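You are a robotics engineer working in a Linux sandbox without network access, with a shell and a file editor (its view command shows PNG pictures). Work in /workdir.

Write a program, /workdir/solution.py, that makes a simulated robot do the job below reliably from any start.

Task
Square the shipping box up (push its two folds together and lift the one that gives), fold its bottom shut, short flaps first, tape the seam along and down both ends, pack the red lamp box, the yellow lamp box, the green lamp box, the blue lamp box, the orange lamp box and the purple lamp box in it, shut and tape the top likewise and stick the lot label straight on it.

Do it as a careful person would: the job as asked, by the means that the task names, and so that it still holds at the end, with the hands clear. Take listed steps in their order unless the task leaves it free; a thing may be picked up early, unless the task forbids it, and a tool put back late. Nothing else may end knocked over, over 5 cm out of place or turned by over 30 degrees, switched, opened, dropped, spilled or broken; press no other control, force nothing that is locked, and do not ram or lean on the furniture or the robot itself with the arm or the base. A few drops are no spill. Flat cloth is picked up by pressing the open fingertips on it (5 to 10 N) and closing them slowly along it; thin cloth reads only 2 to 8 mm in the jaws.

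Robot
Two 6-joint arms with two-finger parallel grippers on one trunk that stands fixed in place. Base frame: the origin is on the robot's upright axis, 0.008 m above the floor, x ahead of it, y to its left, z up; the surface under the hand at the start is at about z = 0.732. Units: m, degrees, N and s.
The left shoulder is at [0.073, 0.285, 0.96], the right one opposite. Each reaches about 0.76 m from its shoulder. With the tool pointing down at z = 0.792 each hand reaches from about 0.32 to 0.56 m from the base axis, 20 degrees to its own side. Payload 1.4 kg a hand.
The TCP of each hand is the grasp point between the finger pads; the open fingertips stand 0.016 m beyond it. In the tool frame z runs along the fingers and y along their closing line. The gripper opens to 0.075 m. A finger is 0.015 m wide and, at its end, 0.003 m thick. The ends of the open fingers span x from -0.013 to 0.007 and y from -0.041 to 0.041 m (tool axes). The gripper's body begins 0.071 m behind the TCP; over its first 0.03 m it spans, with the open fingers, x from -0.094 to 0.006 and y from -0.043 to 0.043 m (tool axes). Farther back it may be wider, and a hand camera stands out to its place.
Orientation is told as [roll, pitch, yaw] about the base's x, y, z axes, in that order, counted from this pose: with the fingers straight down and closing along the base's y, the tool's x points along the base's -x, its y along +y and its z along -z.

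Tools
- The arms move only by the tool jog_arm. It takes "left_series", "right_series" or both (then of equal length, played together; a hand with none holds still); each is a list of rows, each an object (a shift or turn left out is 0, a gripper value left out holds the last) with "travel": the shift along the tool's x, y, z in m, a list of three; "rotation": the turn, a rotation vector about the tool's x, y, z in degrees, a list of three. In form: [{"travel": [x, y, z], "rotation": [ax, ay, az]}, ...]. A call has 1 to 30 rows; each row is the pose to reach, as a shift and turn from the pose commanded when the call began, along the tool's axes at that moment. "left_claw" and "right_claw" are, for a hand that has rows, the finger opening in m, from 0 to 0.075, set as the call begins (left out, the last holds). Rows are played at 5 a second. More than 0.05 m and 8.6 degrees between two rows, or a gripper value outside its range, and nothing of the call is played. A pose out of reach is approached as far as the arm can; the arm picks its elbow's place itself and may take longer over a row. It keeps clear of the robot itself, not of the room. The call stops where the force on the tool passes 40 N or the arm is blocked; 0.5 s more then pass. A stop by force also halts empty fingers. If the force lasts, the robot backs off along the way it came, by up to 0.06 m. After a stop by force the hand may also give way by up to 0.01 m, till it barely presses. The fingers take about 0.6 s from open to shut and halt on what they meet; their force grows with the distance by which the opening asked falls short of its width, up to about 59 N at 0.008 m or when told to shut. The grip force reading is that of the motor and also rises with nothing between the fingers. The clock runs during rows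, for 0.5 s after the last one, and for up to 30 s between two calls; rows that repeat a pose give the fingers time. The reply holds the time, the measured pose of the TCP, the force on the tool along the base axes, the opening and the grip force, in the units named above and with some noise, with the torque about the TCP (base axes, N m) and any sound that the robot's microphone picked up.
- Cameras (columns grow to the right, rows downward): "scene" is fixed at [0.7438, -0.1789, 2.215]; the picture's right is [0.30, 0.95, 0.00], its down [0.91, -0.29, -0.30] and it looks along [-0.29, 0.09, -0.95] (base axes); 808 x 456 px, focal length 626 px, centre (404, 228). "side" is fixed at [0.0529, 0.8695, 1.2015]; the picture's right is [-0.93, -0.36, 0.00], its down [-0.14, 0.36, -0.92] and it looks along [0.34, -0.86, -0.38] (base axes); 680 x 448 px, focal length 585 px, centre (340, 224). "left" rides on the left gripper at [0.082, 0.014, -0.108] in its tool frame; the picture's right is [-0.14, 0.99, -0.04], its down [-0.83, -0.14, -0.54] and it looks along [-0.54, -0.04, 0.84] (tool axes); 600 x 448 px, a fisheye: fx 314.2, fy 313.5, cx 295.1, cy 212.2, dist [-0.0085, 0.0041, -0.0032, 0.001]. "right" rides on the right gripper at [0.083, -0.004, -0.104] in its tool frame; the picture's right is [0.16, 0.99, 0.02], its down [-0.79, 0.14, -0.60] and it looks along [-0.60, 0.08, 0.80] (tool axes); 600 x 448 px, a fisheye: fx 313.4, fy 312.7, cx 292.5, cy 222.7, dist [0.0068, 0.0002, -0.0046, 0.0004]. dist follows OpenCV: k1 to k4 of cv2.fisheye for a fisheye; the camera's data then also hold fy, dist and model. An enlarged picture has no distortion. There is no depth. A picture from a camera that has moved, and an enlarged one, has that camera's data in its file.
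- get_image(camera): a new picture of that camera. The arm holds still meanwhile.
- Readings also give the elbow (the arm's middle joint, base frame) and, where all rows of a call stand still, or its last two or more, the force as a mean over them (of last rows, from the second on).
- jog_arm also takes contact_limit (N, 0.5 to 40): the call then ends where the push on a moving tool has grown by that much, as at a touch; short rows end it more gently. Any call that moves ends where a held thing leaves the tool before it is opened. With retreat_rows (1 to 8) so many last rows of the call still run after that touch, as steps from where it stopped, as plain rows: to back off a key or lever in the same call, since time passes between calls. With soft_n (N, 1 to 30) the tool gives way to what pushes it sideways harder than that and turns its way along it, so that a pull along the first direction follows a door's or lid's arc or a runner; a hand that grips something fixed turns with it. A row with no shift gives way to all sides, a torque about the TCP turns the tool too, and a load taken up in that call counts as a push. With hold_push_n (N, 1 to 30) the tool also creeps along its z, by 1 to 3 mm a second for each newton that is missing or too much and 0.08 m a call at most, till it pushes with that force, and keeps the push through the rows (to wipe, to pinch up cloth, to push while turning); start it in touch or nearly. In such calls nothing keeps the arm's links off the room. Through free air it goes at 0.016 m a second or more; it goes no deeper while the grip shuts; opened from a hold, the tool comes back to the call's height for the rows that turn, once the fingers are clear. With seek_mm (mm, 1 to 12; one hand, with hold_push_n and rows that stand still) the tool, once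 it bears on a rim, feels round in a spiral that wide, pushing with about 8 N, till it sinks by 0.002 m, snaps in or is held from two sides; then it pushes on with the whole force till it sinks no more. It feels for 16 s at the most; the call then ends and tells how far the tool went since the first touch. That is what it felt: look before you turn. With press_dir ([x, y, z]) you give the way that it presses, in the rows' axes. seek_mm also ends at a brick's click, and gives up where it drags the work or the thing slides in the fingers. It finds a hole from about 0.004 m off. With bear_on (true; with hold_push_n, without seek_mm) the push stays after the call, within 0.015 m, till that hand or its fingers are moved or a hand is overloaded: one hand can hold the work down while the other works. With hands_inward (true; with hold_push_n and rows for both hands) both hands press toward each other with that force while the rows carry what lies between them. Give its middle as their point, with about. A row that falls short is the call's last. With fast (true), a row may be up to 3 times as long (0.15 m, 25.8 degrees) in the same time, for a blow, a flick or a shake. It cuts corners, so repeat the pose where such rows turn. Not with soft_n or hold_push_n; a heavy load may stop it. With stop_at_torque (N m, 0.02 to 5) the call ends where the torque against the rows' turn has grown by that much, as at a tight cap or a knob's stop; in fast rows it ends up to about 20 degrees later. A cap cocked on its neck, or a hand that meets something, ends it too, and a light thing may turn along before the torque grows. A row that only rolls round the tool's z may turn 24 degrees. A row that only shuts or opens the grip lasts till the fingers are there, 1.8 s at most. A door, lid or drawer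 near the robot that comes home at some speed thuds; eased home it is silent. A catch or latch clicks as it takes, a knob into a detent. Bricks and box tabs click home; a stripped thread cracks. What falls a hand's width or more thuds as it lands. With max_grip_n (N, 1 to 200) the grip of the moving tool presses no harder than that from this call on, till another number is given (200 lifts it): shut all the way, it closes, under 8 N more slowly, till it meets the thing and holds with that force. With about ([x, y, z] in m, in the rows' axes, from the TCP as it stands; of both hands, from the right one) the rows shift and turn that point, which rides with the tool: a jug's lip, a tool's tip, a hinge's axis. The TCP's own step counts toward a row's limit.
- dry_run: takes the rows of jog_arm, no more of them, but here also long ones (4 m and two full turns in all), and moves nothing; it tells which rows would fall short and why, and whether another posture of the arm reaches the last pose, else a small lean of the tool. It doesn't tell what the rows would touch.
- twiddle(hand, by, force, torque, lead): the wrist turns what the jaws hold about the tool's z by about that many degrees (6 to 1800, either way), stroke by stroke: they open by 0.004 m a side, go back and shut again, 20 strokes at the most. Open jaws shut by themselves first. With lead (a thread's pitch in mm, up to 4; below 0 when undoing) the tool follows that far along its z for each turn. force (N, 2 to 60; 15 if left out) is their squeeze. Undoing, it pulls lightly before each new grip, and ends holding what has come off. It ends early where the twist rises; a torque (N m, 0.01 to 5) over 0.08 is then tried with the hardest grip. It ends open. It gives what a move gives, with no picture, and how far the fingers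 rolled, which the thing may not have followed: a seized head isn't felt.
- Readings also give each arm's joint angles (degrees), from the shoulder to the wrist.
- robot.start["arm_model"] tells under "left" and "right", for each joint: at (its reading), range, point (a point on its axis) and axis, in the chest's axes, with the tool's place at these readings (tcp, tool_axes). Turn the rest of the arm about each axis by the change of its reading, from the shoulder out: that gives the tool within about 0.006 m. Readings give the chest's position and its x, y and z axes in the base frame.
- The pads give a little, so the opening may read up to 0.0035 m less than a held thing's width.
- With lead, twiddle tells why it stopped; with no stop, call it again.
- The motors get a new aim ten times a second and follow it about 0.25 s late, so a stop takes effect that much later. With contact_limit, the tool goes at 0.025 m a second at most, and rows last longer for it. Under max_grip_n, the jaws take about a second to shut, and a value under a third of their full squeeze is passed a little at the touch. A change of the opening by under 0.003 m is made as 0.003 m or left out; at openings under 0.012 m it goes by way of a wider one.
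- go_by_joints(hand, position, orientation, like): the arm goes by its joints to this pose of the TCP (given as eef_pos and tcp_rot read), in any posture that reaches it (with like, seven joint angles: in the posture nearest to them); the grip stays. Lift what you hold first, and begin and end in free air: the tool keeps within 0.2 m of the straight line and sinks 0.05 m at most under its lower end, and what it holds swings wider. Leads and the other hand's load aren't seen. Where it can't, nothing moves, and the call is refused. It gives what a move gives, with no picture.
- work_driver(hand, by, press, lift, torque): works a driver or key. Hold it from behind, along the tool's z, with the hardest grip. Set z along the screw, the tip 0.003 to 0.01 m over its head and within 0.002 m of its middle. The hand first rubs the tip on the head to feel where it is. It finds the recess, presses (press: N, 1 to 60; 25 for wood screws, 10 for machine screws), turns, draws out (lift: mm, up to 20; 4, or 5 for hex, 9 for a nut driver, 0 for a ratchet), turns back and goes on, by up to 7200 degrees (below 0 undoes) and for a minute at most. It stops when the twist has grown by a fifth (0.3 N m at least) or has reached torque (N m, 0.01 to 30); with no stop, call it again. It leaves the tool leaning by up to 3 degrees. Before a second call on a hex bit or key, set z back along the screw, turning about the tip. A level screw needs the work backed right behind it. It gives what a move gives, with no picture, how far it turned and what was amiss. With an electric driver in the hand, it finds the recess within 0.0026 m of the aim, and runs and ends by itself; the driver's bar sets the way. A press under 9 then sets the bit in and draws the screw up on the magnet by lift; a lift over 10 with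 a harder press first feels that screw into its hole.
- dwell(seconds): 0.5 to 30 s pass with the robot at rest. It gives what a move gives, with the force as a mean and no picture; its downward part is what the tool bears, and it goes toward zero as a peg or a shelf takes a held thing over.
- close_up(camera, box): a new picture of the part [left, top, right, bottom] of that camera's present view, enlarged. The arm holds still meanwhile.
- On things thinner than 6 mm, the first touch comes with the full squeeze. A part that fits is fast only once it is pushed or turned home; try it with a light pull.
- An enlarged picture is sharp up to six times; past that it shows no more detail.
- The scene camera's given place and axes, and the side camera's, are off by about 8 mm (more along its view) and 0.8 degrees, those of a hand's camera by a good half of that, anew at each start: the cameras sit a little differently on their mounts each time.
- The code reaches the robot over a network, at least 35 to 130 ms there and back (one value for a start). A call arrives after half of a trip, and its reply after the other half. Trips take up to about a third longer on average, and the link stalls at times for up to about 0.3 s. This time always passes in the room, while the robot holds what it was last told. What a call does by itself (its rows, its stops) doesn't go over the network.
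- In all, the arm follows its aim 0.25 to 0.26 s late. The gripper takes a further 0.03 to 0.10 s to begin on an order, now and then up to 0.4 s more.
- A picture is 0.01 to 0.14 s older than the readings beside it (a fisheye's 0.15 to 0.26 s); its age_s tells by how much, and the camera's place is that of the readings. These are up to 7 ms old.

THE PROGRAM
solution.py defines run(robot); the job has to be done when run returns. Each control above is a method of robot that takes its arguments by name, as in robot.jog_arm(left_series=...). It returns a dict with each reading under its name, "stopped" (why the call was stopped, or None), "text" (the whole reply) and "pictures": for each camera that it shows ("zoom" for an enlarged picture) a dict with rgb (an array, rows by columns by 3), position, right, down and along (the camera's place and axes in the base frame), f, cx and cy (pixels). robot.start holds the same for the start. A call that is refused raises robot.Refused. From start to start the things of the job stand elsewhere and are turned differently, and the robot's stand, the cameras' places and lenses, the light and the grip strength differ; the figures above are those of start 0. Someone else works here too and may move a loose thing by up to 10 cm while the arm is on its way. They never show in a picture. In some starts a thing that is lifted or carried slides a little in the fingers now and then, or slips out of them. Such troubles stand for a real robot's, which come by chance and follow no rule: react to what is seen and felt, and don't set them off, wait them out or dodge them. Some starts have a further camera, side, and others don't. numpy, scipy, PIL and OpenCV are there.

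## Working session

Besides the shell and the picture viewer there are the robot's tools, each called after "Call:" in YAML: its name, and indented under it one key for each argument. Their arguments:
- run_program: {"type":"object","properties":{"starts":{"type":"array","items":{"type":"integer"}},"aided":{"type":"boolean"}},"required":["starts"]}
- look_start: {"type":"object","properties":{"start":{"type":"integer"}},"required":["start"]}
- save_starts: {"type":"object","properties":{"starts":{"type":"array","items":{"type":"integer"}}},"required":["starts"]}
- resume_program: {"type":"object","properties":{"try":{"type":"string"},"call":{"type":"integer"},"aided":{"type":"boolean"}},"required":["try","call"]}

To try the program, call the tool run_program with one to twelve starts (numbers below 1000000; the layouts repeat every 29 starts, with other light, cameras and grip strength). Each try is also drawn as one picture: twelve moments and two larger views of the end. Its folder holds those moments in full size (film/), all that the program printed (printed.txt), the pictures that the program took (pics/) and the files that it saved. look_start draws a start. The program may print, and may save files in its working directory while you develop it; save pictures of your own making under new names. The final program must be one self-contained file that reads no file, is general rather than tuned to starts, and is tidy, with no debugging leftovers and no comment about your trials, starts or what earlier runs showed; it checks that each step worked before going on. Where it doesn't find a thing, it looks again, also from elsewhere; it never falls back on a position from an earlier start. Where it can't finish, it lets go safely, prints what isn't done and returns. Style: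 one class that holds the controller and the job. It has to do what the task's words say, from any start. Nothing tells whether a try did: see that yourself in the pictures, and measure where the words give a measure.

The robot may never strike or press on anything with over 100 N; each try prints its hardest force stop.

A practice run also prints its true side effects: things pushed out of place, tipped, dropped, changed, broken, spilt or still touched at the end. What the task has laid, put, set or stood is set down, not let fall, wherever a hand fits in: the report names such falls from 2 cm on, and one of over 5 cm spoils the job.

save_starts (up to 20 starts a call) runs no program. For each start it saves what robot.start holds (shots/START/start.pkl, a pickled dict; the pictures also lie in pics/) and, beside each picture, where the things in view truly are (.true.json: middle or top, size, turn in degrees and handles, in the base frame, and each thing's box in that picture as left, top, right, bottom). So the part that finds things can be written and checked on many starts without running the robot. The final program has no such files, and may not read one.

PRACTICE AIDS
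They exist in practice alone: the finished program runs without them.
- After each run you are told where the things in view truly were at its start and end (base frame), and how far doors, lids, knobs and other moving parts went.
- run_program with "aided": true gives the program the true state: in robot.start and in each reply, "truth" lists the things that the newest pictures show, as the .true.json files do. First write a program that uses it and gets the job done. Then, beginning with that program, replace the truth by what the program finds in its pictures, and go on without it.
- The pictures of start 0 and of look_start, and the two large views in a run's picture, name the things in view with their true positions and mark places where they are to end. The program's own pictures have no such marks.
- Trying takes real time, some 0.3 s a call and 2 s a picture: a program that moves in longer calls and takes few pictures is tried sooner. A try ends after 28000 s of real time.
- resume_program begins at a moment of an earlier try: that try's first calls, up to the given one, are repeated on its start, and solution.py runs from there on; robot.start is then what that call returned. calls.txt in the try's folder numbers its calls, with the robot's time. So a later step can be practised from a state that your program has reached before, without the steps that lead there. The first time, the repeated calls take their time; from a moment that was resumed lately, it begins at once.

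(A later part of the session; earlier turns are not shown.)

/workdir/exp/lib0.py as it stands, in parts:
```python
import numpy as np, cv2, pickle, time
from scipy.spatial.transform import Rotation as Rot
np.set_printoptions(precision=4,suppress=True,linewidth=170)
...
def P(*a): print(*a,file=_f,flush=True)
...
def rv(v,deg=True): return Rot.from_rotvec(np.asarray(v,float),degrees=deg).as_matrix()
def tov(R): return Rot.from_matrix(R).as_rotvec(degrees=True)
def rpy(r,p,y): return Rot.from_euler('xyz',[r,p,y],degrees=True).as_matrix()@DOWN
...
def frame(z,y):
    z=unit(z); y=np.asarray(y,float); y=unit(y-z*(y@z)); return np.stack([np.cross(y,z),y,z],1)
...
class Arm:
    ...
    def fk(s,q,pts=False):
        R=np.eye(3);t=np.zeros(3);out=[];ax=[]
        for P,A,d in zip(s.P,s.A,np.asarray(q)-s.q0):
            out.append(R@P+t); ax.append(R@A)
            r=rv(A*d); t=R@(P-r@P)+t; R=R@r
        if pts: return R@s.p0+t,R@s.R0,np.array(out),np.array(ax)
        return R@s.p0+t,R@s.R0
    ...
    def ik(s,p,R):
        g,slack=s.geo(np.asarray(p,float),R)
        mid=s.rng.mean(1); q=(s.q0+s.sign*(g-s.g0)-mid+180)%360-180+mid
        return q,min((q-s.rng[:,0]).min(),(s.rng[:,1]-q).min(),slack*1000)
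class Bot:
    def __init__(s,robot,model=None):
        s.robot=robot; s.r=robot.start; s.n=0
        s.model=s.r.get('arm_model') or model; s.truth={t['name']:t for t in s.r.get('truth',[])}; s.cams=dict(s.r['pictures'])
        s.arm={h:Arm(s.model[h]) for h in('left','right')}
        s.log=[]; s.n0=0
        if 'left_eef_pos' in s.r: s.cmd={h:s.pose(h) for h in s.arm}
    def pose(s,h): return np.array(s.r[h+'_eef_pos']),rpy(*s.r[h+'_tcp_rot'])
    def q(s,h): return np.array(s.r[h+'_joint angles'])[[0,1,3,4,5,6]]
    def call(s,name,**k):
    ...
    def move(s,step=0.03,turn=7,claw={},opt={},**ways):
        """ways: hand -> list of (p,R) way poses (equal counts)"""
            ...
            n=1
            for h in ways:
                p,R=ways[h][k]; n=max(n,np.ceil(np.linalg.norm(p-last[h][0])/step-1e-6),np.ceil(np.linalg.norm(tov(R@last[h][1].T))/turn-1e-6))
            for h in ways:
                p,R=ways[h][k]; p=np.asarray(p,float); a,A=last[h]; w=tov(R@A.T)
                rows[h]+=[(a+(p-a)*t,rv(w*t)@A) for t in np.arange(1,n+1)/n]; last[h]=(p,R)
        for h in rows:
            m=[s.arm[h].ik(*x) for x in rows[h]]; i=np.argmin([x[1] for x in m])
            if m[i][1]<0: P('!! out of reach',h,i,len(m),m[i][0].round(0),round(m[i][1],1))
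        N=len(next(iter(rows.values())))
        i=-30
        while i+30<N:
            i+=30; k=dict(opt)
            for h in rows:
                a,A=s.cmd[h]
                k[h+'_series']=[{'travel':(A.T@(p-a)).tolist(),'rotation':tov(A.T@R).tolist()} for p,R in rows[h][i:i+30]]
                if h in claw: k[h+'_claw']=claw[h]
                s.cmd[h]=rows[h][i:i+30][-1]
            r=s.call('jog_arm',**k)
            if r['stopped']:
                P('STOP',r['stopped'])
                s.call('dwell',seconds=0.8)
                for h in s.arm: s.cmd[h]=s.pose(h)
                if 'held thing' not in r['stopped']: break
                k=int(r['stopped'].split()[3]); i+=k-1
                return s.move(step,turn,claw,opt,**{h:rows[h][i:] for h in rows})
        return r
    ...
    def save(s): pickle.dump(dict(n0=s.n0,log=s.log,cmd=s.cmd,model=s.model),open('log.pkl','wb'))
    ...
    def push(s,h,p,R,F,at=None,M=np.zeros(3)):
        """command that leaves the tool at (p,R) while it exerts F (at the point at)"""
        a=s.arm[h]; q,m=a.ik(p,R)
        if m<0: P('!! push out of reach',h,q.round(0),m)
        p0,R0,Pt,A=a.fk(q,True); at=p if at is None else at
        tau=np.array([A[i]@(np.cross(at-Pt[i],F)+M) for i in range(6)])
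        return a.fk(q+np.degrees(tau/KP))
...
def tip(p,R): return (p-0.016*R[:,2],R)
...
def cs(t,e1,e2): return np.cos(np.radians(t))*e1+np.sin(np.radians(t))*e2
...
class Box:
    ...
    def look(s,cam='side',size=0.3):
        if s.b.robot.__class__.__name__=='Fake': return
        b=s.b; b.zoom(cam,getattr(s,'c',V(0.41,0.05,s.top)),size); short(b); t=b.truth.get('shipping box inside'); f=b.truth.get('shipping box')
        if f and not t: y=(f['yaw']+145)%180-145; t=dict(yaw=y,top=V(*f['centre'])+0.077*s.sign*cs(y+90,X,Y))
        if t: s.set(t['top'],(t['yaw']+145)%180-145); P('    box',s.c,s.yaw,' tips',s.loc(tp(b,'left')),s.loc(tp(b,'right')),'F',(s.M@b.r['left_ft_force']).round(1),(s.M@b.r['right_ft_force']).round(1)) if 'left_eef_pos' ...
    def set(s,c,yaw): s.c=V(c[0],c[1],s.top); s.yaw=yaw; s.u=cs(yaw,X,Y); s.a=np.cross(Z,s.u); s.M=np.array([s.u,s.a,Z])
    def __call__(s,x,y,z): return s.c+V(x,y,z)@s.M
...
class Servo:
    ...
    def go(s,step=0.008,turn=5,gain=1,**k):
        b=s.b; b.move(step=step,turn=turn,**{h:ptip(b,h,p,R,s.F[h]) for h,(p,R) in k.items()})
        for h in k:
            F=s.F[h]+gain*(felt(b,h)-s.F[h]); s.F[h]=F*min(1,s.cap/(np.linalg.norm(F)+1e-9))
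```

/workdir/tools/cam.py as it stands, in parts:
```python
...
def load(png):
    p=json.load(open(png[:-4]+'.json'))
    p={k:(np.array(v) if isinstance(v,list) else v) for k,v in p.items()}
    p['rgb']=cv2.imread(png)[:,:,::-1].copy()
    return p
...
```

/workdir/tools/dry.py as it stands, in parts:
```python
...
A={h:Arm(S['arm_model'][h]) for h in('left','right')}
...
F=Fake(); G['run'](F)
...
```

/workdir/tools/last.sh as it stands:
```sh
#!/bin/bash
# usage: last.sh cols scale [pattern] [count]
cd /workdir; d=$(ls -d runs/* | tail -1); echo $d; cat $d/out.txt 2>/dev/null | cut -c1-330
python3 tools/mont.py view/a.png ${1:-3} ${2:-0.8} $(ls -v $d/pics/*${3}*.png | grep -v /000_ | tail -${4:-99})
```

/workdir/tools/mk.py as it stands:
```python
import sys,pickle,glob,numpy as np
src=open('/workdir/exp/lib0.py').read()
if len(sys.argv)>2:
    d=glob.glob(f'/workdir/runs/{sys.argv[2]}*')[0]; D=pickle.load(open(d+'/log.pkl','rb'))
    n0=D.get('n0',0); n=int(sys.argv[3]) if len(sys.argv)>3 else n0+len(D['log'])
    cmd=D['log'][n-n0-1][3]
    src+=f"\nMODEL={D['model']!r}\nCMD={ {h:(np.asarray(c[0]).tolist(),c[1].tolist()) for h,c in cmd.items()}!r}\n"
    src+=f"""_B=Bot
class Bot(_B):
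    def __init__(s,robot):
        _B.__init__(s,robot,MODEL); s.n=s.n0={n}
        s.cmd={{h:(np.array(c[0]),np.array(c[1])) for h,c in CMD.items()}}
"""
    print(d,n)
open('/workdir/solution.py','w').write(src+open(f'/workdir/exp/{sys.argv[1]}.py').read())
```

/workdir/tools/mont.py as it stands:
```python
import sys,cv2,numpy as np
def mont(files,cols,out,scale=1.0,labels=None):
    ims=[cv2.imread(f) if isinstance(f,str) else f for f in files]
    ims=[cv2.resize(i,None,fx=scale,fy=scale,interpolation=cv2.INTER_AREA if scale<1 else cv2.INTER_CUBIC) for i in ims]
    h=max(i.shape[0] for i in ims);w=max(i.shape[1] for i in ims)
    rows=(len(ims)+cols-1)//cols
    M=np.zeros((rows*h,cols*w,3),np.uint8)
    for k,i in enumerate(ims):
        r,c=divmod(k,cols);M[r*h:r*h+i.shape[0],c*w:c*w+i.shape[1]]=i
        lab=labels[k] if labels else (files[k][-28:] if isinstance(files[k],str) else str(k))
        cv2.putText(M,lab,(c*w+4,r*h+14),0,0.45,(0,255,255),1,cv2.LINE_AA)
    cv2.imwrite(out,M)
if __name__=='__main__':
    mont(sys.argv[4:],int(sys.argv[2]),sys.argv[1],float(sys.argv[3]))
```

```bash
cd /workdir && tools/last.sh 4 0.6 zoom 8
```

```text
runs/035_start3
  [123] [0.348, -0.025, 0.87] -76.0 90 th [87.4, 92.6] bb=52.1 fb=0.3 lb=85.2 rb=95.7
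    box [ 0.423  -0.009   0.9205] -76.0  tips [-0.0776  0.0616  0.0245] [0.0743 0.0727 0.009 ] F [ 1.9  2.7 -0.2] [-0.8 -0.9  3.9]
STOP stopped in row 7 (left hand): the held thing left the tool; the commanded pose is now the measured one
  [128] [0.347, -0.018, 0.864] -82.0 86 th [87.4, 87.4] bb=42.7 fb=0.3 lb=83.6 rb=88.5
    box [ 0.419  -0.008   0.9205] -82.0  tips [-0.0841  0.0561  0.022 ] [0.0757 0.0542 0.0311] F [ 0.3 -0.2  0.6] [-0.1  1.8  0.3]
  [131] [0.339, -0.022, 0.863] -80.0 79 th [87.6, 87.7] bb=68.7 fb=-41.7 lb=87.5 rb=89.1
    box [ 0.403  -0.01    0.9205] -80.0  tips [-0.0791  0.05    0.0117] [0.0765 0.0446 0.0356] F [-7.   1.1 11.6] [ 1.7 -4.5 11.1]
STOP stopped in row 6 (left hand): the held thing left the tool; the commanded pose is now the measured one
STOP stopped in row 3 (right hand): the held thing left the tool; the commanded pose is now the measured one
STOP stopped in row 3 (right hand): the held thing left the tool; the commanded pose is now the measured one
  [139] [0.325, -0.031, 0.863] -78.0 82 th [87.4, 87.4] bb=39.7 fb=-17.8 lb=83.0 rb=88.5
    box [ 0.392  -0.016   0.9205] -78.0  tips [-0.0843  0.0575  0.0279] [0.0775 0.0544 0.0386] F [-0.4 -0.7 -1.4] [ 0.6 -4.1 -0.4]
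  [141] [0.317, -0.034, 0.864] -83.0 90 th [87.4, 87.4] bb=32.0 fb=-17.7 lb=80.9 rb=88.3
    box [ 0.393  -0.025   0.9205] -83.0  tips [-0.149   0.0022  0.0641] [0.1295 0.0241 0.0584] F [1.9 3.  1. ] [-1.4 -0.4 -1.4]
!! out of reach left 21 26 [ 26.  63.  14.  84.  53. -47.] -4.4
      al 0 F [  6.1   1.2 -10.3] [-4.   6.8 -9. ]
      al 10 F [  5.8   1.2 -10.5] [-4.4  6.7 -9. ]
      al 20 F [  5.7   1.1 -10.5] [-4.5  6.7 -8.9]
      al 30 F [  5.8   1.  -10.4] [-4.5  6.8 -8.8]
      al 40 F [  5.8   1.  -10.5] [-4.5  6.8 -8.8]
      al 50 F [  5.8   1.  -10.5] [-4.5  6.8 -8.8]
  [149] [0.317, -0.034, 0.864] -83.0 90 th [92.6, 87.4] bb=32.0 bt=0.8 fb=-17.7 lb=80.9 rb=88.3
    box [ 0.393  -0.025   0.9205] -83.0  tips [-0.0059  0.0829 -0.0026] [ 0.0324 -0.0388  0.0779] F [1.1 2.5 0.4] [ 0.5 -1.3  0.3]
      al 60 F [  5.8   1.  -10.5] [-4.4  6.9 -8.7]
      al 70 F [  5.8   1.  -10.5] [-4.4  7.  -8.7]
      al 80 F [  5.8   1.  -10.5] [-4.3  7.1 -8.7]
      al 90 F [  5.8   1.  -10.5] [-4.3  7.1 -8.7]
      al 95 F [  5.8   1.  -10.5] [-4.2  7.1 -8.7]
  [155] [0.317, -0.034, 0.864] -83.0 90 th [92.6, 87.4] bb=32.0 fb=-17.7 lb=80.9 rb=88.3
    box [ 0.393  -0.025   0.9205] -83.0  tips [-0.0059  0.0829 -0.0026] [ 0.0343 -0.0224  0.0379] F [1.9 2.1 1.1] [-1.3 -0.1  1.1]
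  [158] [0.317, -0.034, 0.864] -83.0 90 th [92.6, 87.4] bb=32.0 fb=-17.7 lb=80.9 rb=88.3
    box [ 0.393  -0.025   0.9205] -83.0  tips [-0.0073  0.1029  0.0367] [ 0.0461 -0.0574  0.0877] F [ 0.4 -0.9  0. ] [-0.3 -0.6 -1.4]
```

View /workdir/view/a.png

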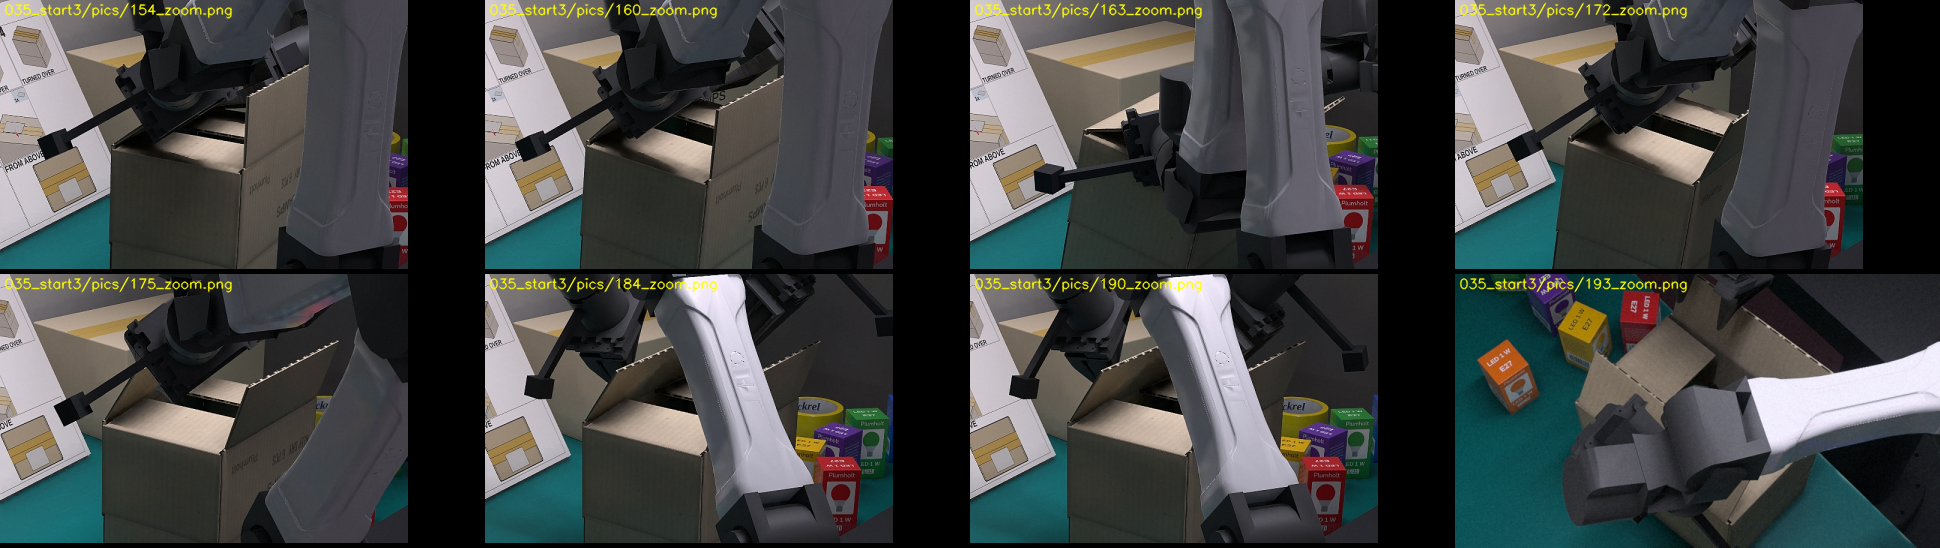

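```bash
cd /workdir && python3 - <<'E'
import sys,pickle; sys.path[:0]=['exp']
from lib0 import *
def H(p,R): M=np.eye(4); M[:3,:3]=R; M[:3,3]=p; return M
def meas(r,h): return H(r[h+'_eef_pos'],rpy(*r[h+'_tcp_rot']))
def d(A,B): return '%5.1fmm %4.1fdeg'%(np.linalg.norm(A[:3,3]-B[:3,3])*1000,np.linalg.norm(tov(A[:3,:3]@B[:3,:3].T)))
D=pickle.load(open('runs/033_start3/log.pkl','rb'))['log']; D0=pickle.load(open('runs/031_start3/log.pkl','rb'))
c0=D0['log'][114-D0['n0']-1][3]
print(D[0][2]['text'][-700:])
for h in('left','right'):
    off=meas(D[3][2],h)@np.linalg.inv(H(*D[3][3][h])); true=off@meas(D[0][2],h)
    print(h,'true vs measured',d(true,meas(D[0][2],h)),'vs old cmd',d(true,H(*c0[h])))
    for i,x in enumerate(D[0][1].get(h+'_series',[])[:9]): print('   row',i+1,d(true,H(*c0[h])@H(x['travel'],rv(x['rotation']))),' meas',d(meas(D[0][2],h),H(*c0[h])@H(x['travel'],rv(x['rotation']))))
for i,(n,k,r,c) in enumerate(D[:12]):
    if 'left_eef_pos' in r: print(i,n,[ (h,len(k.get(h+'_series',[])),d(meas(r,h),H(*c[h]))) for h in('left','right')],[l for l in r['text'].split('\n') if not l.startswith(('left_','right_','clock','chest'))])
E
```

```text
er_width: 0.0077
left_grasp_force: 3.6
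left_joint angles: [45.8, 9.5, 0.0, 131.1, -13.8, 136.9, -41.2]
left_elbow: [0.104, 0.254, 1.2199]
right_eef_pos: [0.409, -0.0391, 1.0121]
right_tcp_rot: [28.8, -26.9, 35.7]
right_ft_force: [-0.1, 0.5, -0.3]
right_ft_torque: [0.01, 0.02, 0.0]
right_gripper_width: 0.0
right_grasp_force: 39.5
right_joint angles: [25.7, 26.6, 0.0, 69.1, 62.8, 57.1, -10.6]
right_elbow: [0.185, -0.2398, 1.1959]
right joints allow a turn about the tool's z of: [130.0, -110.0]
chest position: [-0.0, 0.0001, 0.96]
chest axes: [[1.0, 0.0, 0.0], [0.0, 1.0, 0.0], [0.0, 0.0, 1.0]]
stopped in row 6 (left hand): the held thing left the tool; the commanded pose is now the measured one
left true vs measured  10.6mm  3.2deg vs old cmd  27.5mm  7.6deg
right true vs measured  17.4mm  2.6deg vs old cmd 124.6mm  4.8deg
   row 1 104.7mm  4.5deg  meas  92.0mm  4.7deg
   row 2  84.8mm  4.2deg  meas  72.3mm  4.6deg
   row 3  65.1mm  4.0deg  meas  52.7mm  4.6deg
   row 4  45.4mm  3.7deg  meas  33.6mm  4.6deg
   row 5  26.1mm  3.6deg  meas  16.5mm  4.7deg
   row 6   9.9mm  3.4deg  meas  14.4mm  4.8deg
   row 7  17.5mm  3.3deg  meas  30.6mm  4.9deg
   row 8  25.5mm  8.0deg  meas  29.1mm  9.7deg
   row 9  40.4mm 12.8deg  meas  37.4mm 14.5deg
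0 jog_arm [('left', 0, ' 38.0mm 10.9deg'), ('right', 13, ' 99.8mm 33.9deg')] ["right joints allow a turn about the tool's z of: [130.0, -110.0]", 'stopped in row 6 (left hand): the held thing left the tool; the commanded pose is now the measured one']
1 jog_arm [('left', 0, '  4.1mm  1.6deg'), ('right', 8, ' 26.3mm  5.4deg')] ["right joints allow a turn about the tool's z of: [110.0, -130.0]"]
2 jog_arm [('left', 8, ' 13.2mm  2.0deg'), ('right', 0, ' 25.9mm  5.3deg')] ["left joints allow a turn about the tool's z of: [80.0, -150.0]"]
3 jog_arm [('left', 6, '  8.2mm  3.2deg'), ('right', 0, ' 13.8mm  2.6deg')] ["left joints allow a turn about the tool's z of: [90.0, -150.0]"]
6 jog_arm [('left', 12, ' 28.2mm  7.2deg'), ('right', 12, ' 57.8mm  0.3deg')] ['left hand out of reach, approached as far as the arm can: row 8 (row 8: joint 4 at its end (1 is at the shoulder); short by 0.006 m and 1.0 degrees)', "left joints allow a turn about the tool's z of: [90.0, 0.0]", "right joints allow a turn about the tool's z of: [100.0, -140.0]"]
7 jog_arm [('left', 3, ' 23.0mm  6.8deg'), ('right', 3, ' 56.1mm  0.3deg')] ["left joints allow a turn about the tool's z of: [90.0, -150.0]", "right joints allow a turn about the tool's z of: [100.0, -140.0]"]
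8 jog_arm [('left', 4, ' 28.0mm  7.1deg'), ('right', 4, ' 57.6mm  0.4deg')] ["left joints allow a turn about the tool's z of: [90.0, -150.0]", "right joints allow a turn about the tool's z of: [100.0, -140.0]"]
9 jog_arm [('left', 2, ' 29.7mm  7.4deg'), ('right', 2, ' 56.9mm  0.1deg')] ["left joints allow a turn about the tool's z of: [90.0, -150.0]", "right joints allow a turn about the tool's z of: [100.0, -140.0]"]
10 jog_arm [('left', 3, ' 38.1mm 10.2deg'), ('right', 3, ' 56.5mm  0.8deg')] ["left joints allow a turn about the tool's z of: [90.0, -150.0]", "right joints allow a turn about the tool's z of: [100.0, -140.0]"]
```

```bash
cd /workdir && python3 - <<'E'
s=open('/workdir/exp/lib0.py').read()
s=s.replace("""class Bot:
    def __init__(s,robot,model=None):""","""    def near(s,p,R,m=1.5):
        q,g=s.ik(p,R)
        if g>=m: return p,R
        lo,hi=s.rng[:,0]+m,s.rng[:,1]-m; lo[2]=max(lo[2],24); t=p+0.016*R[:,2]
        def f(q): a,A=s.fk(q); return np.r_[(a+0.016*A[:,2]-t)*1000,0.25*tov(A@R.T)]
        return s.fk(least_squares(f,np.clip(q,lo+.1,hi-.1),bounds=(lo,hi),max_nfev=25).x)
class Bot:
    def __init__(s,robot,model=None):""")
s=s.replace("from scipy.spatial","from scipy.optimize import least_squares\nfrom scipy.spatial")
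s=s.replace("round(m[i][1],1))\n","round(m[i][1],1))\n            rows[h]=[s.arm[h].near(*x) for x in rows[h]]\n")
s=s.replace("            if r['stopped']:\n","            if 'out of reach' in r['text']: P('!!!! SHORT',r['text'][-400:])\n            if r['stopped']:\n")
s=s.replace("""a=s.arm[h]; q,m=a.ik(p,R)
        if m<0: P('!! push""","""a=s.arm[h]; m=a.ik(p,R)[1]; q=a.ik(*a.near(p,R))[0]
        if m<0: P('!! push""")
open('/workdir/exp/lib0.py','w').write(s)
E
cat > exp/e22.py <<'E'
def run(robot):
    b=Bot(robot); T=0.733
    B=Box(b,T+0.1875); B.set((0.436,-0.006),-86)
    SG={'left':-1,'right':1}
    def st(h,x,r,t,off=0,F=0,m=0,sk=52,side=1,tt=None):
        s=SG[h]; R=rv(B.u*(t if tt is None else tt)*side)@frame(-cs(sk,Z,s*B.u),-s*B.a); p=B(s*x,side*0.077,0)+r*cs(t,Z,-side*B.a)+off*cs(t-90,Z,-side*B.a)
        return b.push(h,*tip(p,R),-F*Z,p,m*side*B.u)
    def both(*L,**k): b.move(**{h:[st(h,**x) for x in L] for h in SG},step=0.012,turn=5,**k); B.look()
    both(*[dict(x=0.072,r=-0.003,t=t,F=2,m=0.2) for t in(30,30,45,58,70)],claw={'left':0,'right':0})
    both(*[dict(x=0.072,r=0,t=t,F=0.5) for t in(55,40,32)])
    both(*[dict(x=0.072,r=0,t=30)]*2,dict(x=0.13,r=0.07,t=30),claw={'left':0.03,'right':0.03})
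    u,a=B.u,B.a
    RL=rv(u*10)@frame(-cs(40,Z,-u),a); RR=frame(-cs(45,Z,-a),-u); S=Servo(b); K=B(0,0.077,0); W=B(0,-0.08,-0.01)
    b.move(left=[tip(B(-0.13,0.09,0.07),RL),tip(B(-0.05,0.085,0.06),RL),tip(B(0,0.07,0.06),RL)],right=[tip(B(0.15,-0.06,0.12),RR),tip(B(0.05,-0.12,0.1),RR),tip(B(0,-0.095,-0.01),RR)],claw={'left':0,'right':0.05},step=0.02)
    for al in(25,35,45,55,65,75,85,92):
        n=cs(al+90,Z,-a); S.go(right=(W,RR),left=(K+0.06*cs(al,Z,-a)-0.003*n,RL)); P('      al',al,'F',(B.M@S.F['left']).round(1),(B.M@S.F['right']).round(1))
        if al in(55,92): B.look()
    b.move(left=[tip(B(0,0.06,0.06),RL)],right=[tip(B(0,-0.11,0.0),RR)],step=0.012); B.look(); u,a=B.u,B.a
    RL=rv(u*-8)@frame(-cs(40,Z,-u),a); RR=frame(-cs(45,Z,-a),-u); S=Servo(b); K=B(0,-0.077,0); W=B(0,0.083,-0.02)
    b.move(left=[tip(B(0,0.1,0.03),RL),tip(B(0,0.1,-0.02),RL)],right=[tip(B(0,-0.1,0.06),RR)]*2,step=0.02)
    for al in(0,10,20,30,40,50,60,70,80,88,92):
        n=cs(al+90,Z,a); S.go(left=(W,RL),right=(K+0.06*cs(al,Z,a)-0.003*n,RR)); P('      al',al,'F',(B.M@S.F['left']).round(1),(B.M@S.F['right']).round(1))
        if al in(50,92): B.look()
    b.move(left=[tip(B(0,0.11,0.0),RL),tip(B(-0.16,0.08,0.03),RL)],right=[tip(B(0,-0.06,0.06),RR)]*2,step=0.012); B.look('scene')
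    b.save()
E
python3 tools/mk.py e22 034 118 && python3 tools/dry.py 3 | awk '$3<30||$5<30||$7<5||$8<5'
```

```text
/workdir/runs/034_start3 118
10 arms 25 lamps 179 margin 50 55 [ 32.  26.  85.  36.  64. -50.] [ 55.  11. 113.  24. 123.  41.]
11 arms 23 lamps 179 margin 53 55 [ 32.  26.  88.  34.  64. -50.] [ 55.  11. 113.  24. 123.  41.]
12 arms 24 lamps 179 margin 56 55 [ 32.  26.  89.  32.  64. -50.] [ 55.  11. 113.  24. 123.  41.]
14 arms 96 lamps 188 margin 2 47 [ 23.  65.  24.  72.  52. -52.] [ 57.   5. 103.  41. 125.  44.]
15 arms 82 lamps 216 margin 2 47 [ 24.  65.  23.  76.  52. -53.] [ 55.   7. 101.  40. 123.  41.]
16 arms 77 lamps 216 margin 2 49 [ 24.  65.  23.  76.  52. -53.] [ 53.   9.  99.  39. 123.  40.]
17 arms 74 lamps 215 margin 2 50 [ 24.  65.  23.  76.  52. -53.] [ 52.  10.  98.  38. 122.  38.]
18 arms 71 lamps 215 margin 2 51 [ 24.  65.  23.  76.  52. -53.] [ 51.  11.  98.  37. 121.  37.]
19 arms 70 lamps 215 margin 2 52 [ 24.  65.  23.  76.  52. -53.] [ 50.  13.  98.  35. 121.  36.]
20 arms 69 lamps 215 margin 2 54 [ 24.  65.  23.  76.  52. -53.] [ 49.  14.  98.  33. 120.  35.]
21 arms 70 lamps 215 margin 2 56 [ 24.  65.  23.  76.  52. -53.] [ 49.  15.  98.  31. 120.  35.]
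22 arms 68 lamps 215 margin 2 58 [ 24.  65.  23.  76.  52. -53.] [ 48.  16.  99.  29. 119.  34.]
23 arms 66 lamps 210 margin 2 59 [ 24.  65.  23.  76.  52. -53.] [ 48.  17. 100.  27. 119.  34.]
24 arms 65 lamps 205 margin 2 59 [ 24.  65.  23.  76.  52. -53.] [ 48.  18. 101.  25. 119.  34.]
25 arms 63 lamps 203 margin 2 59 [ 24.  65.  23.  76.  52. -53.] [ 48.  18. 102.  24. 119.  34.]
26 arms 70 lamps 208 margin 2 49 [  7.  48.  44.  86.  49. -75.] [ 52.  10.  98.  39. 122.  38.]
```

Call:
resume_program:
  try: "034_start3"
  call: 118
  aided: true

```text
start 3: the program ran to its end; ended at 216 s after 39 calls; force stops 0; side effects: small carton is still touched; small carton left bottom is still touched; small carton back bottom is still touched; picture: runs/036_start3/film.png
truly, at the start (base frame, m): shipping box middle [0.472, 0.069, 0.735], turned -88.0 degrees; red lamp box middle [0.316, -0.224, 0.777], turned 42.0 degrees; shipping box inside top [0.423, 0.068, 0.811], turned -88.0 degrees; yellow lamp box middle [0.383, -0.257, 0.777], turned -160.0 degrees; green lamp box middle [0.384, -0.418, 0.777], turned -133.0 degrees; blue lamp box middle [0.371, -0.509, 0.777], turned 38.0 degrees; orange lamp box middle [0.493, -0.281, 0.777], turned 177.0 degrees; purple lamp box middle [0.378, -0.332, 0.777], turned -2.0 degrees; lot label middle [0.499, 0.501, 0.808], turned -67.0 degrees; shipping box front bottom flap middle [0.379, 0.066, 0.735], turned to 0.0 degrees (shut 90.0, open 0.0); shipping box back bottom flap middle [0.383, -0.083, 0.744], turned to 0.0 degrees (shut 90.0, open 0.0); shipping box left bottom flap middle [0.382, 0.102, 0.741], turned to 0.0 degrees (shut 90.0, open 0.0); shipping box back wall middle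 [0.477, -0.081, 0.744], turned to 178.0 degrees (shut 90.0, open 0.0); shipping box left wall middle [0.471, 0.104, 0.741], turned to 2.0 degrees (shut 90.0, open 0.0); shipping box back top flap middle [0.57, -0.078, 0.744], turned to 0.0 degrees (shut 90.0, open 0.0); shipping box left top flap middle [0.561, 0.107, 0.741], turned to 0.0 degrees (shut 90.0, open 0.0)
truly, at the end (base frame, m): shipping box middle [0.469, -0.079, 0.951], turned -62.0 degrees; red lamp box middle [0.315, -0.224, 0.777], turned 42.0 degrees; shipping box inside top [0.547, -0.033, 0.941], turned -62.0 degrees; yellow lamp box middle [0.404, -0.301, 0.777], turned 172.0 degrees; green lamp box middle [0.384, -0.418, 0.777], turned -133.0 degrees; blue lamp box middle [0.371, -0.509, 0.777], turned 38.0 degrees; orange lamp box middle [0.529, -0.323, 0.777], turned 178.0 degrees; purple lamp box middle [0.378, -0.345, 0.777], turned -4.0 degrees; lot label middle [0.499, 0.501, 0.808], turned -67.0 degrees; shipping box front bottom flap middle [0.534, -0.072, 1.019], turned to 0.0 degrees (shut 90.0, open 0.0); shipping box left bottom flap middle [0.516, 0.032, 0.968], turned to 88.5 degrees (shut 90.0, open 0.0); shipping box left wall middle [0.462, 0.059, 0.944], turned to 92.4 degrees (shut 90.0, open 0.0); shipping box back bottom flap middle [0.601, 0.006, 0.936], turned to 35.1 degrees (shut 90.0, open 0.0); shipping box right bottom flap middle [0.583, -0.092, 0.923], turned to 81.8 degrees (shut 90.0, open 0.0); shipping box back wall middle [0.554, 0.011, 0.861], turned to 87.5 degrees (shut 90.0, open 0.0); shipping box right wall middle [0.561, -0.127, 0.868], turned to 92.5 degrees (shut 90.0, open 0.0)
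truly, parts that move: shipping box front bottom flap turns from 90 (shut) to 0 (open) degrees: 0 at the start, -0.5 to 9.7 on the way, 0 at the end; shipping box back bottom flap turns from 90 (shut) to 0 (open) degrees: 0 at the start, -0.1 to 65 on the way, 35.1 at the end; shipping box left bottom flap turns from 90 (shut) to 0 (open) degrees: 0 at the start, 0 to 93.2 on the way, 88.5 at the end; shipping box back wall turns from 90 (shut) to 0 (open) degrees: 178 at the start, 87.5 to 178 on the way, 87.5 at the end; shipping box left wall turns from 90 (shut) to 0 (open) degrees: 2 at the start, 2 to 92.5 on the way, 92.4 at the end; shipping box back top flap turns from 90 (shut) to 0 (open) degrees: 0 at the start, 0 to 0.7 on the way, 0.7 at the end; shipping box left top flap turns from 90 (shut) to 0 (open) degrees: 0 at the start, 0 to 0.2 on the way, 0.2 at the end; shipping box right bottom flap turns from 90 (shut) to 0 (open) degrees: 112.2 at the start, 59 to 112.2 on the way, 81.8 at the end
```

```bash
cd /workdir && tools/last.sh 5 0.5 zoom 9
```

```text
runs/036_start3
  [121] [0.372, -0.012, 0.861] -82.0 83 th [88.2, 88.2] bb=65.0 fb=0.3 lb=91.4 lt=0.2 rb=95.0
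    box [ 0.4483 -0.0013  0.9205] -82.0  tips [-0.0717  0.0779 -0.0054] [0.0715 0.0603 0.0202] F [-1.7  2.4  4.7] [ 0.8 -2.5 11.4]
  [123] [0.371, -0.015, 0.865] -79.0 90 th [87.7, 87.7] bb=33.4 fb=0.3 lb=84.6 rb=88.7
    box [0.446  0.     0.9205] -79.0  tips [-0.073   0.0813 -0.0094] [0.0723 0.0725 0.007 ] F [-0.1 -1.3 -1.9] [-1.6 -3.5  0.4]
  [125] [0.329, 0.039, 0.879] -73.0 79 th [87.4, 92.6] bb=21.3 fb=0.3 lb=82.1 rb=88.0
    box [0.395  0.048  0.9205] -73.0  tips [-0.0667  0.09    0.052 ] [0.1938 0.0624 0.0554] F [ 0.5  2.1 -1.2] [ 0.9  1.1 -0.7]
      al 25 F [ 2.4 -4.8  1.6] [-2.   4.5 -4.1]
      al 35 F [  4.5 -10.7   3. ] [-3.8  8.4 -7.4]
      al 45 F [  4.6 -10.9   1.9] [-3.7  8.8 -7.3]
      al 55 F [  4.8 -11.    0.6] [-3.6  9.  -7.1]
  [131] [0.354, -0.03, 0.892] -63.0 86 th [88.7, 91.3] bb=16.8 fb=9.3 ft=-9.2 lb=79.4 lt=0.2 rb=84.2
    box [0.4226 0.005  0.9205] -63.0  tips [-0.0493  0.0712  0.0521] [-0.0568 -0.0985 -0.0165] F [-6.1 23.9  1.6] [  3.6 -21.4   6.6]
      al 65 F [  3.3 -11.5  -0.9] [-1.8  9.7 -6.9]
      al 75 F [  3.6 -11.3  -2. ] [-1.9  9.8 -6.6]
      al 85 F [  3.9 -11.   -3. ] [-2.2 10.  -6.2]
STOP stopped in row 2 (left hand): the arm was blocked (arm near the other arm); the commanded pose is now the measured one
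      al 92 F [0. 0. 0.] [0. 0. 0.]
  [137] [0.373, -0.048, 0.885] -59.0 84 th [88.5, 91.5] bb=18.5 fb=0.6 ft=-5.9 lb=80.2 lt=0.2 rb=85.2
    box [ 0.439  -0.0083  0.9205] -59.0  tips [-0.0552  0.0746  0.0444] [-0.0721 -0.1149 -0.024 ] F [-0.1  1.  -1.1] [-0.3 -2.1  0. ]
  [139] [0.37, -0.087, 0.907] -65.0 94 th [88.5, 91.5] bb=17.7 fb=3.1 ft=-5.9 lb=80.1 lt=0.2
    box [ 0.449  -0.068   0.9205] -65.0  tips [-0.0698  0.0822  0.0494] [-0.0597 -0.0888  0.001 ] F [-2.1 -1.1 -2.8] [-2.5 -0.9  1.2]
      al 0 F [ 0.2  0.3 -4.2] [ 0.7 -2.3  2.2]
      al 10 F [ 0.5  0.1 -7.5] [ 0.6 -2.   1.9]
      al 20 F [-0.   2.1 -1. ] [ 0.5 -1.6  0.5]
      al 30 F [0.4 3.5 5.2] [ 0.3  0.2 -2.2]
      al 40 F [-0.1 -0.6  5.4] [-0.4  2.4 -5.3]
      al 50 F [-0.6 -4.8  5.7] [-1.1  7.  -9.7]
  [147] [0.463, -0.178, 0.95] -64.0 134 th [92.4, 87.6] bb=44.6 fb=0.4 ft=-5.9 lb=88.6 lt=0.2
    box [ 0.54   -0.133   0.9205] -64.0  tips [-0.0971  0.0599 -0.0167] [-0.0947 -0.0886  0.056 ] F [ 3.5 11.1 -2.6] [ 0.1 -9.7 12.8]
      al 60 F [-0.6 -9.1  6.9] [-0.8  7.7 -9.2]
      al 70 F [  0.7 -10.    6.5] [-0.9  8.  -8.9]
      al 80 F [  1.9 -10.    6.3] [-0.9  8.1 -8.8]
      al 88 F [ 2.9 -9.5  6.7] [-1.4  7.9 -8.9]
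      al 92 F [ 3.8 -8.8  7.2] [-2.1  7.1 -9.4]
  [153] [0.524, -0.161, 0.945] -54.0 147 th [92.4, 87.6] bb=62.7 fb=0.0 ft=-5.9 lb=91.3 lt=0.2
    box [ 0.574  -0.1     0.9205] -54.0  tips [-0.1052  0.0332 -0.0494] [-0.0797 -0.0706  0.0557] F [ -5.4  12.5 -12.9] [  0.1 -15.   17.5]
!! out of reach left 16 31 [ 23.  72.  14.  66.  59. -31.] -99.2
  [157] [0.469, -0.079, 0.951] -62.0 127 th [92.4, 87.5] bb=35.1 fb=0.0 lb=88.5 rb=81.7
    box [ 0.547  -0.033   0.9205] -62.0  tips [-0.0984  0.0621  0.0086] [ 0.0627 -0.0623  0.0604] F [7.2 9.7 1.2] [-1.6 -2.   1.3]
```

View /workdir/view/a.png

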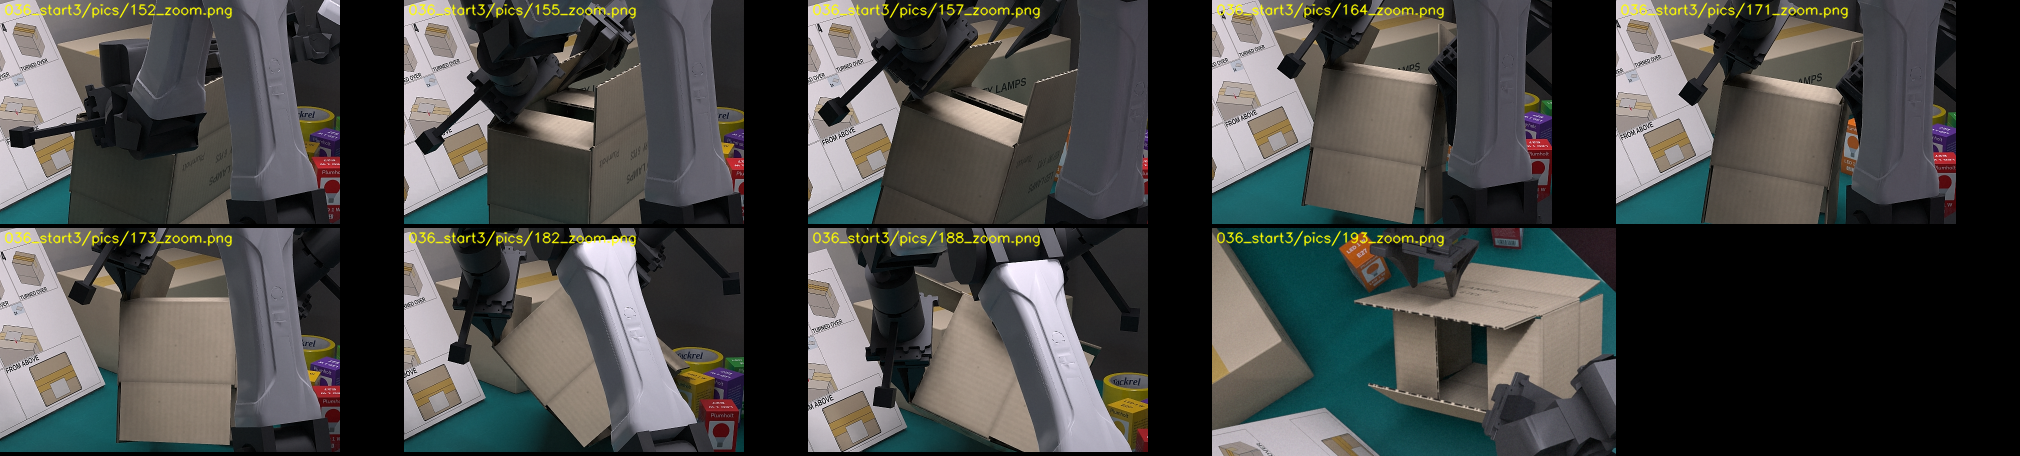

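```bash
cd /workdir && python3 - <<'E'
s=open('/workdir/exp/lib0.py').read()
s=s.replace("""    def set(s,c,yaw)""","""        if f and abs(f['tilt']-90)>9: b.save(); raise SystemError('tilted')
    def set(s,c,yaw)""")
open('/workdir/exp/lib0.py','w').write(s)
s=open('/workdir/exp/e22.py').read()
i=s.index("    both(*[dict(x=0.072,r=-0.003"); j=s.index("    u,a=B.u,B.a")
s=s[:i]+"""    both(*[dict(x=0.072,r=0,t=t,F=0.5) for t in(55,40,32)])
    W={}
    for h in SG:
        p,R=b.pose(h); p=p-0.01*B.a+0.008*Z; W[h]=[(p,R)]*3+[(p+0.085*cs(32,Z,-B.a)+SG[h]*0.05*B.u,R)]
    b.move(claw={'left':0.06,'right':0.06},step=0.012,**W); B.look()
"""+s[j:]
s=s.replace("RL=rv(u*10)@frame(-cs(40,Z,-u),a); RR=frame(-cs(45,Z,-a),-u)","RL=frame(-cs(40,Z,-u),a); RR=rv(a*15)@frame(-cs(45,Z,-a),-u)").replace("RR=frame(-cs(45,Z,-a),-u)","RR=rv(a*15)@frame(-cs(45,Z,-a),-u)").replace("'right':0.05}","'right':0}")
open('/workdir/exp/e22.py','w').write(s)
E
python3 tools/mk.py e22 036 121 && python3 tools/dry.py 3 | awk '$3<45||$5<30||$7<1||$8<5'
```

```text
/workdir/runs/036_start3 121
```

Call:
resume_program:
  try: "036_start3"
  call: 121
  aided: true

```text
start 3: the program crashed; ended at 173 s after 5 calls; force stops 0; side effects: small carton back bottom is still touched; small carton left bottom is still touched; picture: runs/037_start3/film.png
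truly, at the start (base frame, m): shipping box middle [0.472, 0.069, 0.735], turned -88.0 degrees; red lamp box middle [0.316, -0.224, 0.777], turned 42.0 degrees; shipping box inside top [0.423, 0.068, 0.811], turned -88.0 degrees; yellow lamp box middle [0.383, -0.257, 0.777], turned -160.0 degrees; green lamp box middle [0.384, -0.418, 0.777], turned -133.0 degrees; blue lamp box middle [0.371, -0.509, 0.777], turned 38.0 degrees; orange lamp box middle [0.493, -0.281, 0.777], turned 177.0 degrees; purple lamp box middle [0.378, -0.332, 0.777], turned -2.0 degrees; lot label middle [0.499, 0.501, 0.808], turned -67.0 degrees; shipping box front bottom flap middle [0.379, 0.066, 0.735], turned to 0.0 degrees (shut 90.0, open 0.0); shipping box back bottom flap middle [0.383, -0.083, 0.744], turned to 0.0 degrees (shut 90.0, open 0.0); shipping box left bottom flap middle [0.382, 0.102, 0.741], turned to 0.0 degrees (shut 90.0, open 0.0); shipping box back wall middle [0.477, -0.081, 0.744], turned to 178.0 degrees (shut 90.0, open 0.0); shipping box left wall middle [0.471, 0.104, 0.741], turned to 2.0 degrees (shut 90.0, open 0.0); shipping box back top flap middle [0.57, -0.078, 0.744], turned to 0.0 degrees (shut 90.0, open 0.0); shipping box left top flap middle [0.561, 0.107, 0.741], turned to 0.0 degrees (shut 90.0, open 0.0)
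truly, at the end (base frame, m): shipping box middle [0.292, 0.034, 0.879], turned -78.0 degrees; red lamp box middle [0.316, -0.224, 0.777], turned 42.0 degrees; shipping box inside top [0.357, 0.036, 0.943], turned -78.0 degrees; yellow lamp box middle [0.383, -0.257, 0.777], turned -160.0 degrees; green lamp box middle [0.384, -0.418, 0.777], turned -133.0 degrees; blue lamp box middle [0.371, -0.509, 0.777], turned 38.0 degrees; orange lamp box middle [0.493, -0.281, 0.777], turned 177.0 degrees; purple lamp box middle [0.378, -0.332, 0.777], turned -2.0 degrees; lot label middle [0.499, 0.501, 0.808], turned -67.0 degrees; shipping box back bottom flap middle [0.412, 0.031, 0.995], turned to 21.2 degrees (shut 90.0, open 0.0); shipping box left bottom flap middle [0.34, 0.103, 0.961], turned to 82.0 degrees (shut 90.0, open 0.0); shipping box back wall middle [0.441, 0.052, 0.91], turned to 92.6 degrees (shut 90.0, open 0.0); shipping box left wall middle [0.345, 0.151, 0.913], turned to 87.4 degrees (shut 90.0, open 0.0); shipping box right bottom flap middle [0.373, -0.039, 0.934], turned to 88.0 degrees (shut 90.0, open 0.0); shipping box right wall middle [0.389, -0.065, 0.876], turned to 87.4 degrees (shut 90.0, open 0.0); shipping box front bottom flap middle [0.275, 0.015, 0.969], turned to 0.3 degrees (shut 90.0, open 0.0)
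truly, parts that move: shipping box front bottom flap turns from 90 (shut) to 0 (open) degrees: 0 at the start, 0 to 0.3 on the way, 0.3 at the end; shipping box back bottom flap turns from 90 (shut) to 0 (open) degrees: 0 at the start, 0 to 65 on the way, 21.2 at the end; shipping box left bottom flap turns from 90 (shut) to 0 (open) degrees: 0 at the start, 0 to 91.4 on the way, 82 at the end; shipping box back wall turns from 90 (shut) to 0 (open) degrees: 178 at the start, 91.8 to 178 on the way, 92.6 at the end; shipping box left wall turns from 90 (shut) to 0 (open) degrees: 2 at the start, 2 to 88.3 on the way, 87.4 at the end; shipping box back top flap turns from 90 (shut) to 0 (open) degrees: 0 at the start, 0 to 0 on the way, 0 at the end; shipping box left top flap turns from 90 (shut) to 0 (open) degrees: 0 at the start, 0 to 0 on the way, 0 at the end; shipping box right bottom flap turns from 90 (shut) to 0 (open) degrees: 101.7 at the start, 88 to 101.7 on the way, 88 at the end
Traceback (most recent call last):
  File "solution.py", line 246, in run
    b.move(claw={'left':0.06,'right':0.06},step=0.012,**W); B.look()
                                                            ~~~~~~^^
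  File "solution.py", line 209, in look
    if f and abs(f['tilt']-90)>9: b.save(); raise SystemError('tilted')
                                            ^^^^^^^^^^^^^^^^^^^^^^^^^^^
SystemError: tilted
```

```bash
cd /workdir && tools/last.sh 4 0.5 zoom 8
```

```text
runs/037_start3
  [124] [0.359, -0.016, 0.866] -82.0 90 th [88.0, 88.0] bb=33.8 fb=0.3 lb=84.9 rb=88.8
    box [ 0.435  -0.006   0.9205] -82.0  tips [-0.0726  0.0825 -0.0087] [0.0705 0.0712 0.0077] F [-0.7 -1.6  0.5] [-0.5 -2.3 -1.7]
  [126] [0.292, 0.033, 0.879] -78.0 78 th [92.6, 87.4] bb=21.3 fb=0.3 lb=82.0 rb=88.0
    box [0.357  0.036  0.9205] -78.0  tips [-0.0652  0.1024  0.0616] [0.1781 0.0757 0.0836] F [ 0.9  3.5 -1.7] [-0.6  0.9 -0.8]
```

View /workdir/view/a.png

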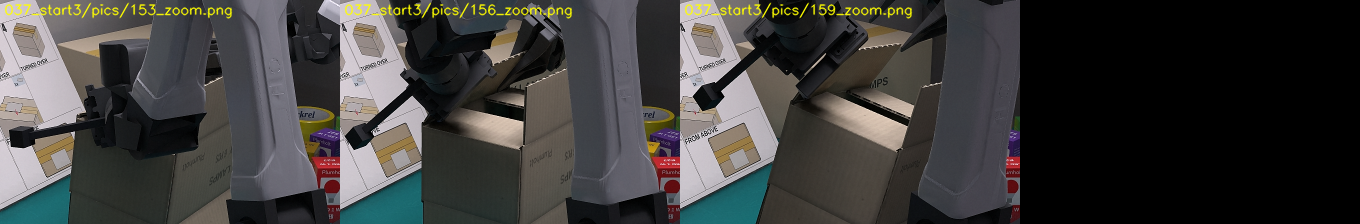

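```bash
cd /workdir && python3 - <<'E'
s=open('/workdir/exp/e22.py').read()
i=s.index("    B=Box("); j=s.index("    u,a=B.u,B.a")
s=s[:i]+"""    B=Box(b,T+0.1875); B.set((0.447,-0.011),-89)
    SG={'left':-1,'right':1}
    def st(h,d,z,t,w,F=0,m=0,x=0.07):
        s=SG[h]; R=rv(B.u*t)@frame(-cs(52,Z,s*B.u),-s*B.a); p=B(s*x,0.075-d,z)
        return b.push(h,*tip(p+w/2*cs(t,B.a,Z),R),-F*Z,p,m*B.u)
    def both(w,*L): b.move(**{h:[st(h,*x) for x in L] for h in SG},step=0.012,turn=5,claw={h:w for h in SG}); B.look()
    both(0.045,(0.02,0.095,3,0.045),(0.02,0.025,3,0.045),(0.02,-0.008,3,0.045,4),(0.018,-0.008,16,0.045,4),(0.003,-0.006,35,0.045,4))
    both(0.028,(0.002,-0.006,38,0.032,4,0.2),(0.002,-0.005,48,0.028,4,0.2))
    both(0.01,(0.002,-0.004,52,0.015,3,0.2),(0.002,-0.002,66,0.01,3,0.2))
    both(0.05,(0.004,0,62,0.03),(0.008,0.004,55,0.05),(0.02,0.012,50,0.05,0,0,0.085),(0.045,0.04,50,0.05,0,0,0.13))
"""+s[j:]
open('/workdir/exp/e22.py','w').write(s)
E
python3 tools/mk.py e22 034 112 && python3 tools/dry.py 3 | awk '$3<45||$5<30||$7<1||$8<5'
```

```text
/workdir/runs/034_start3 112
```

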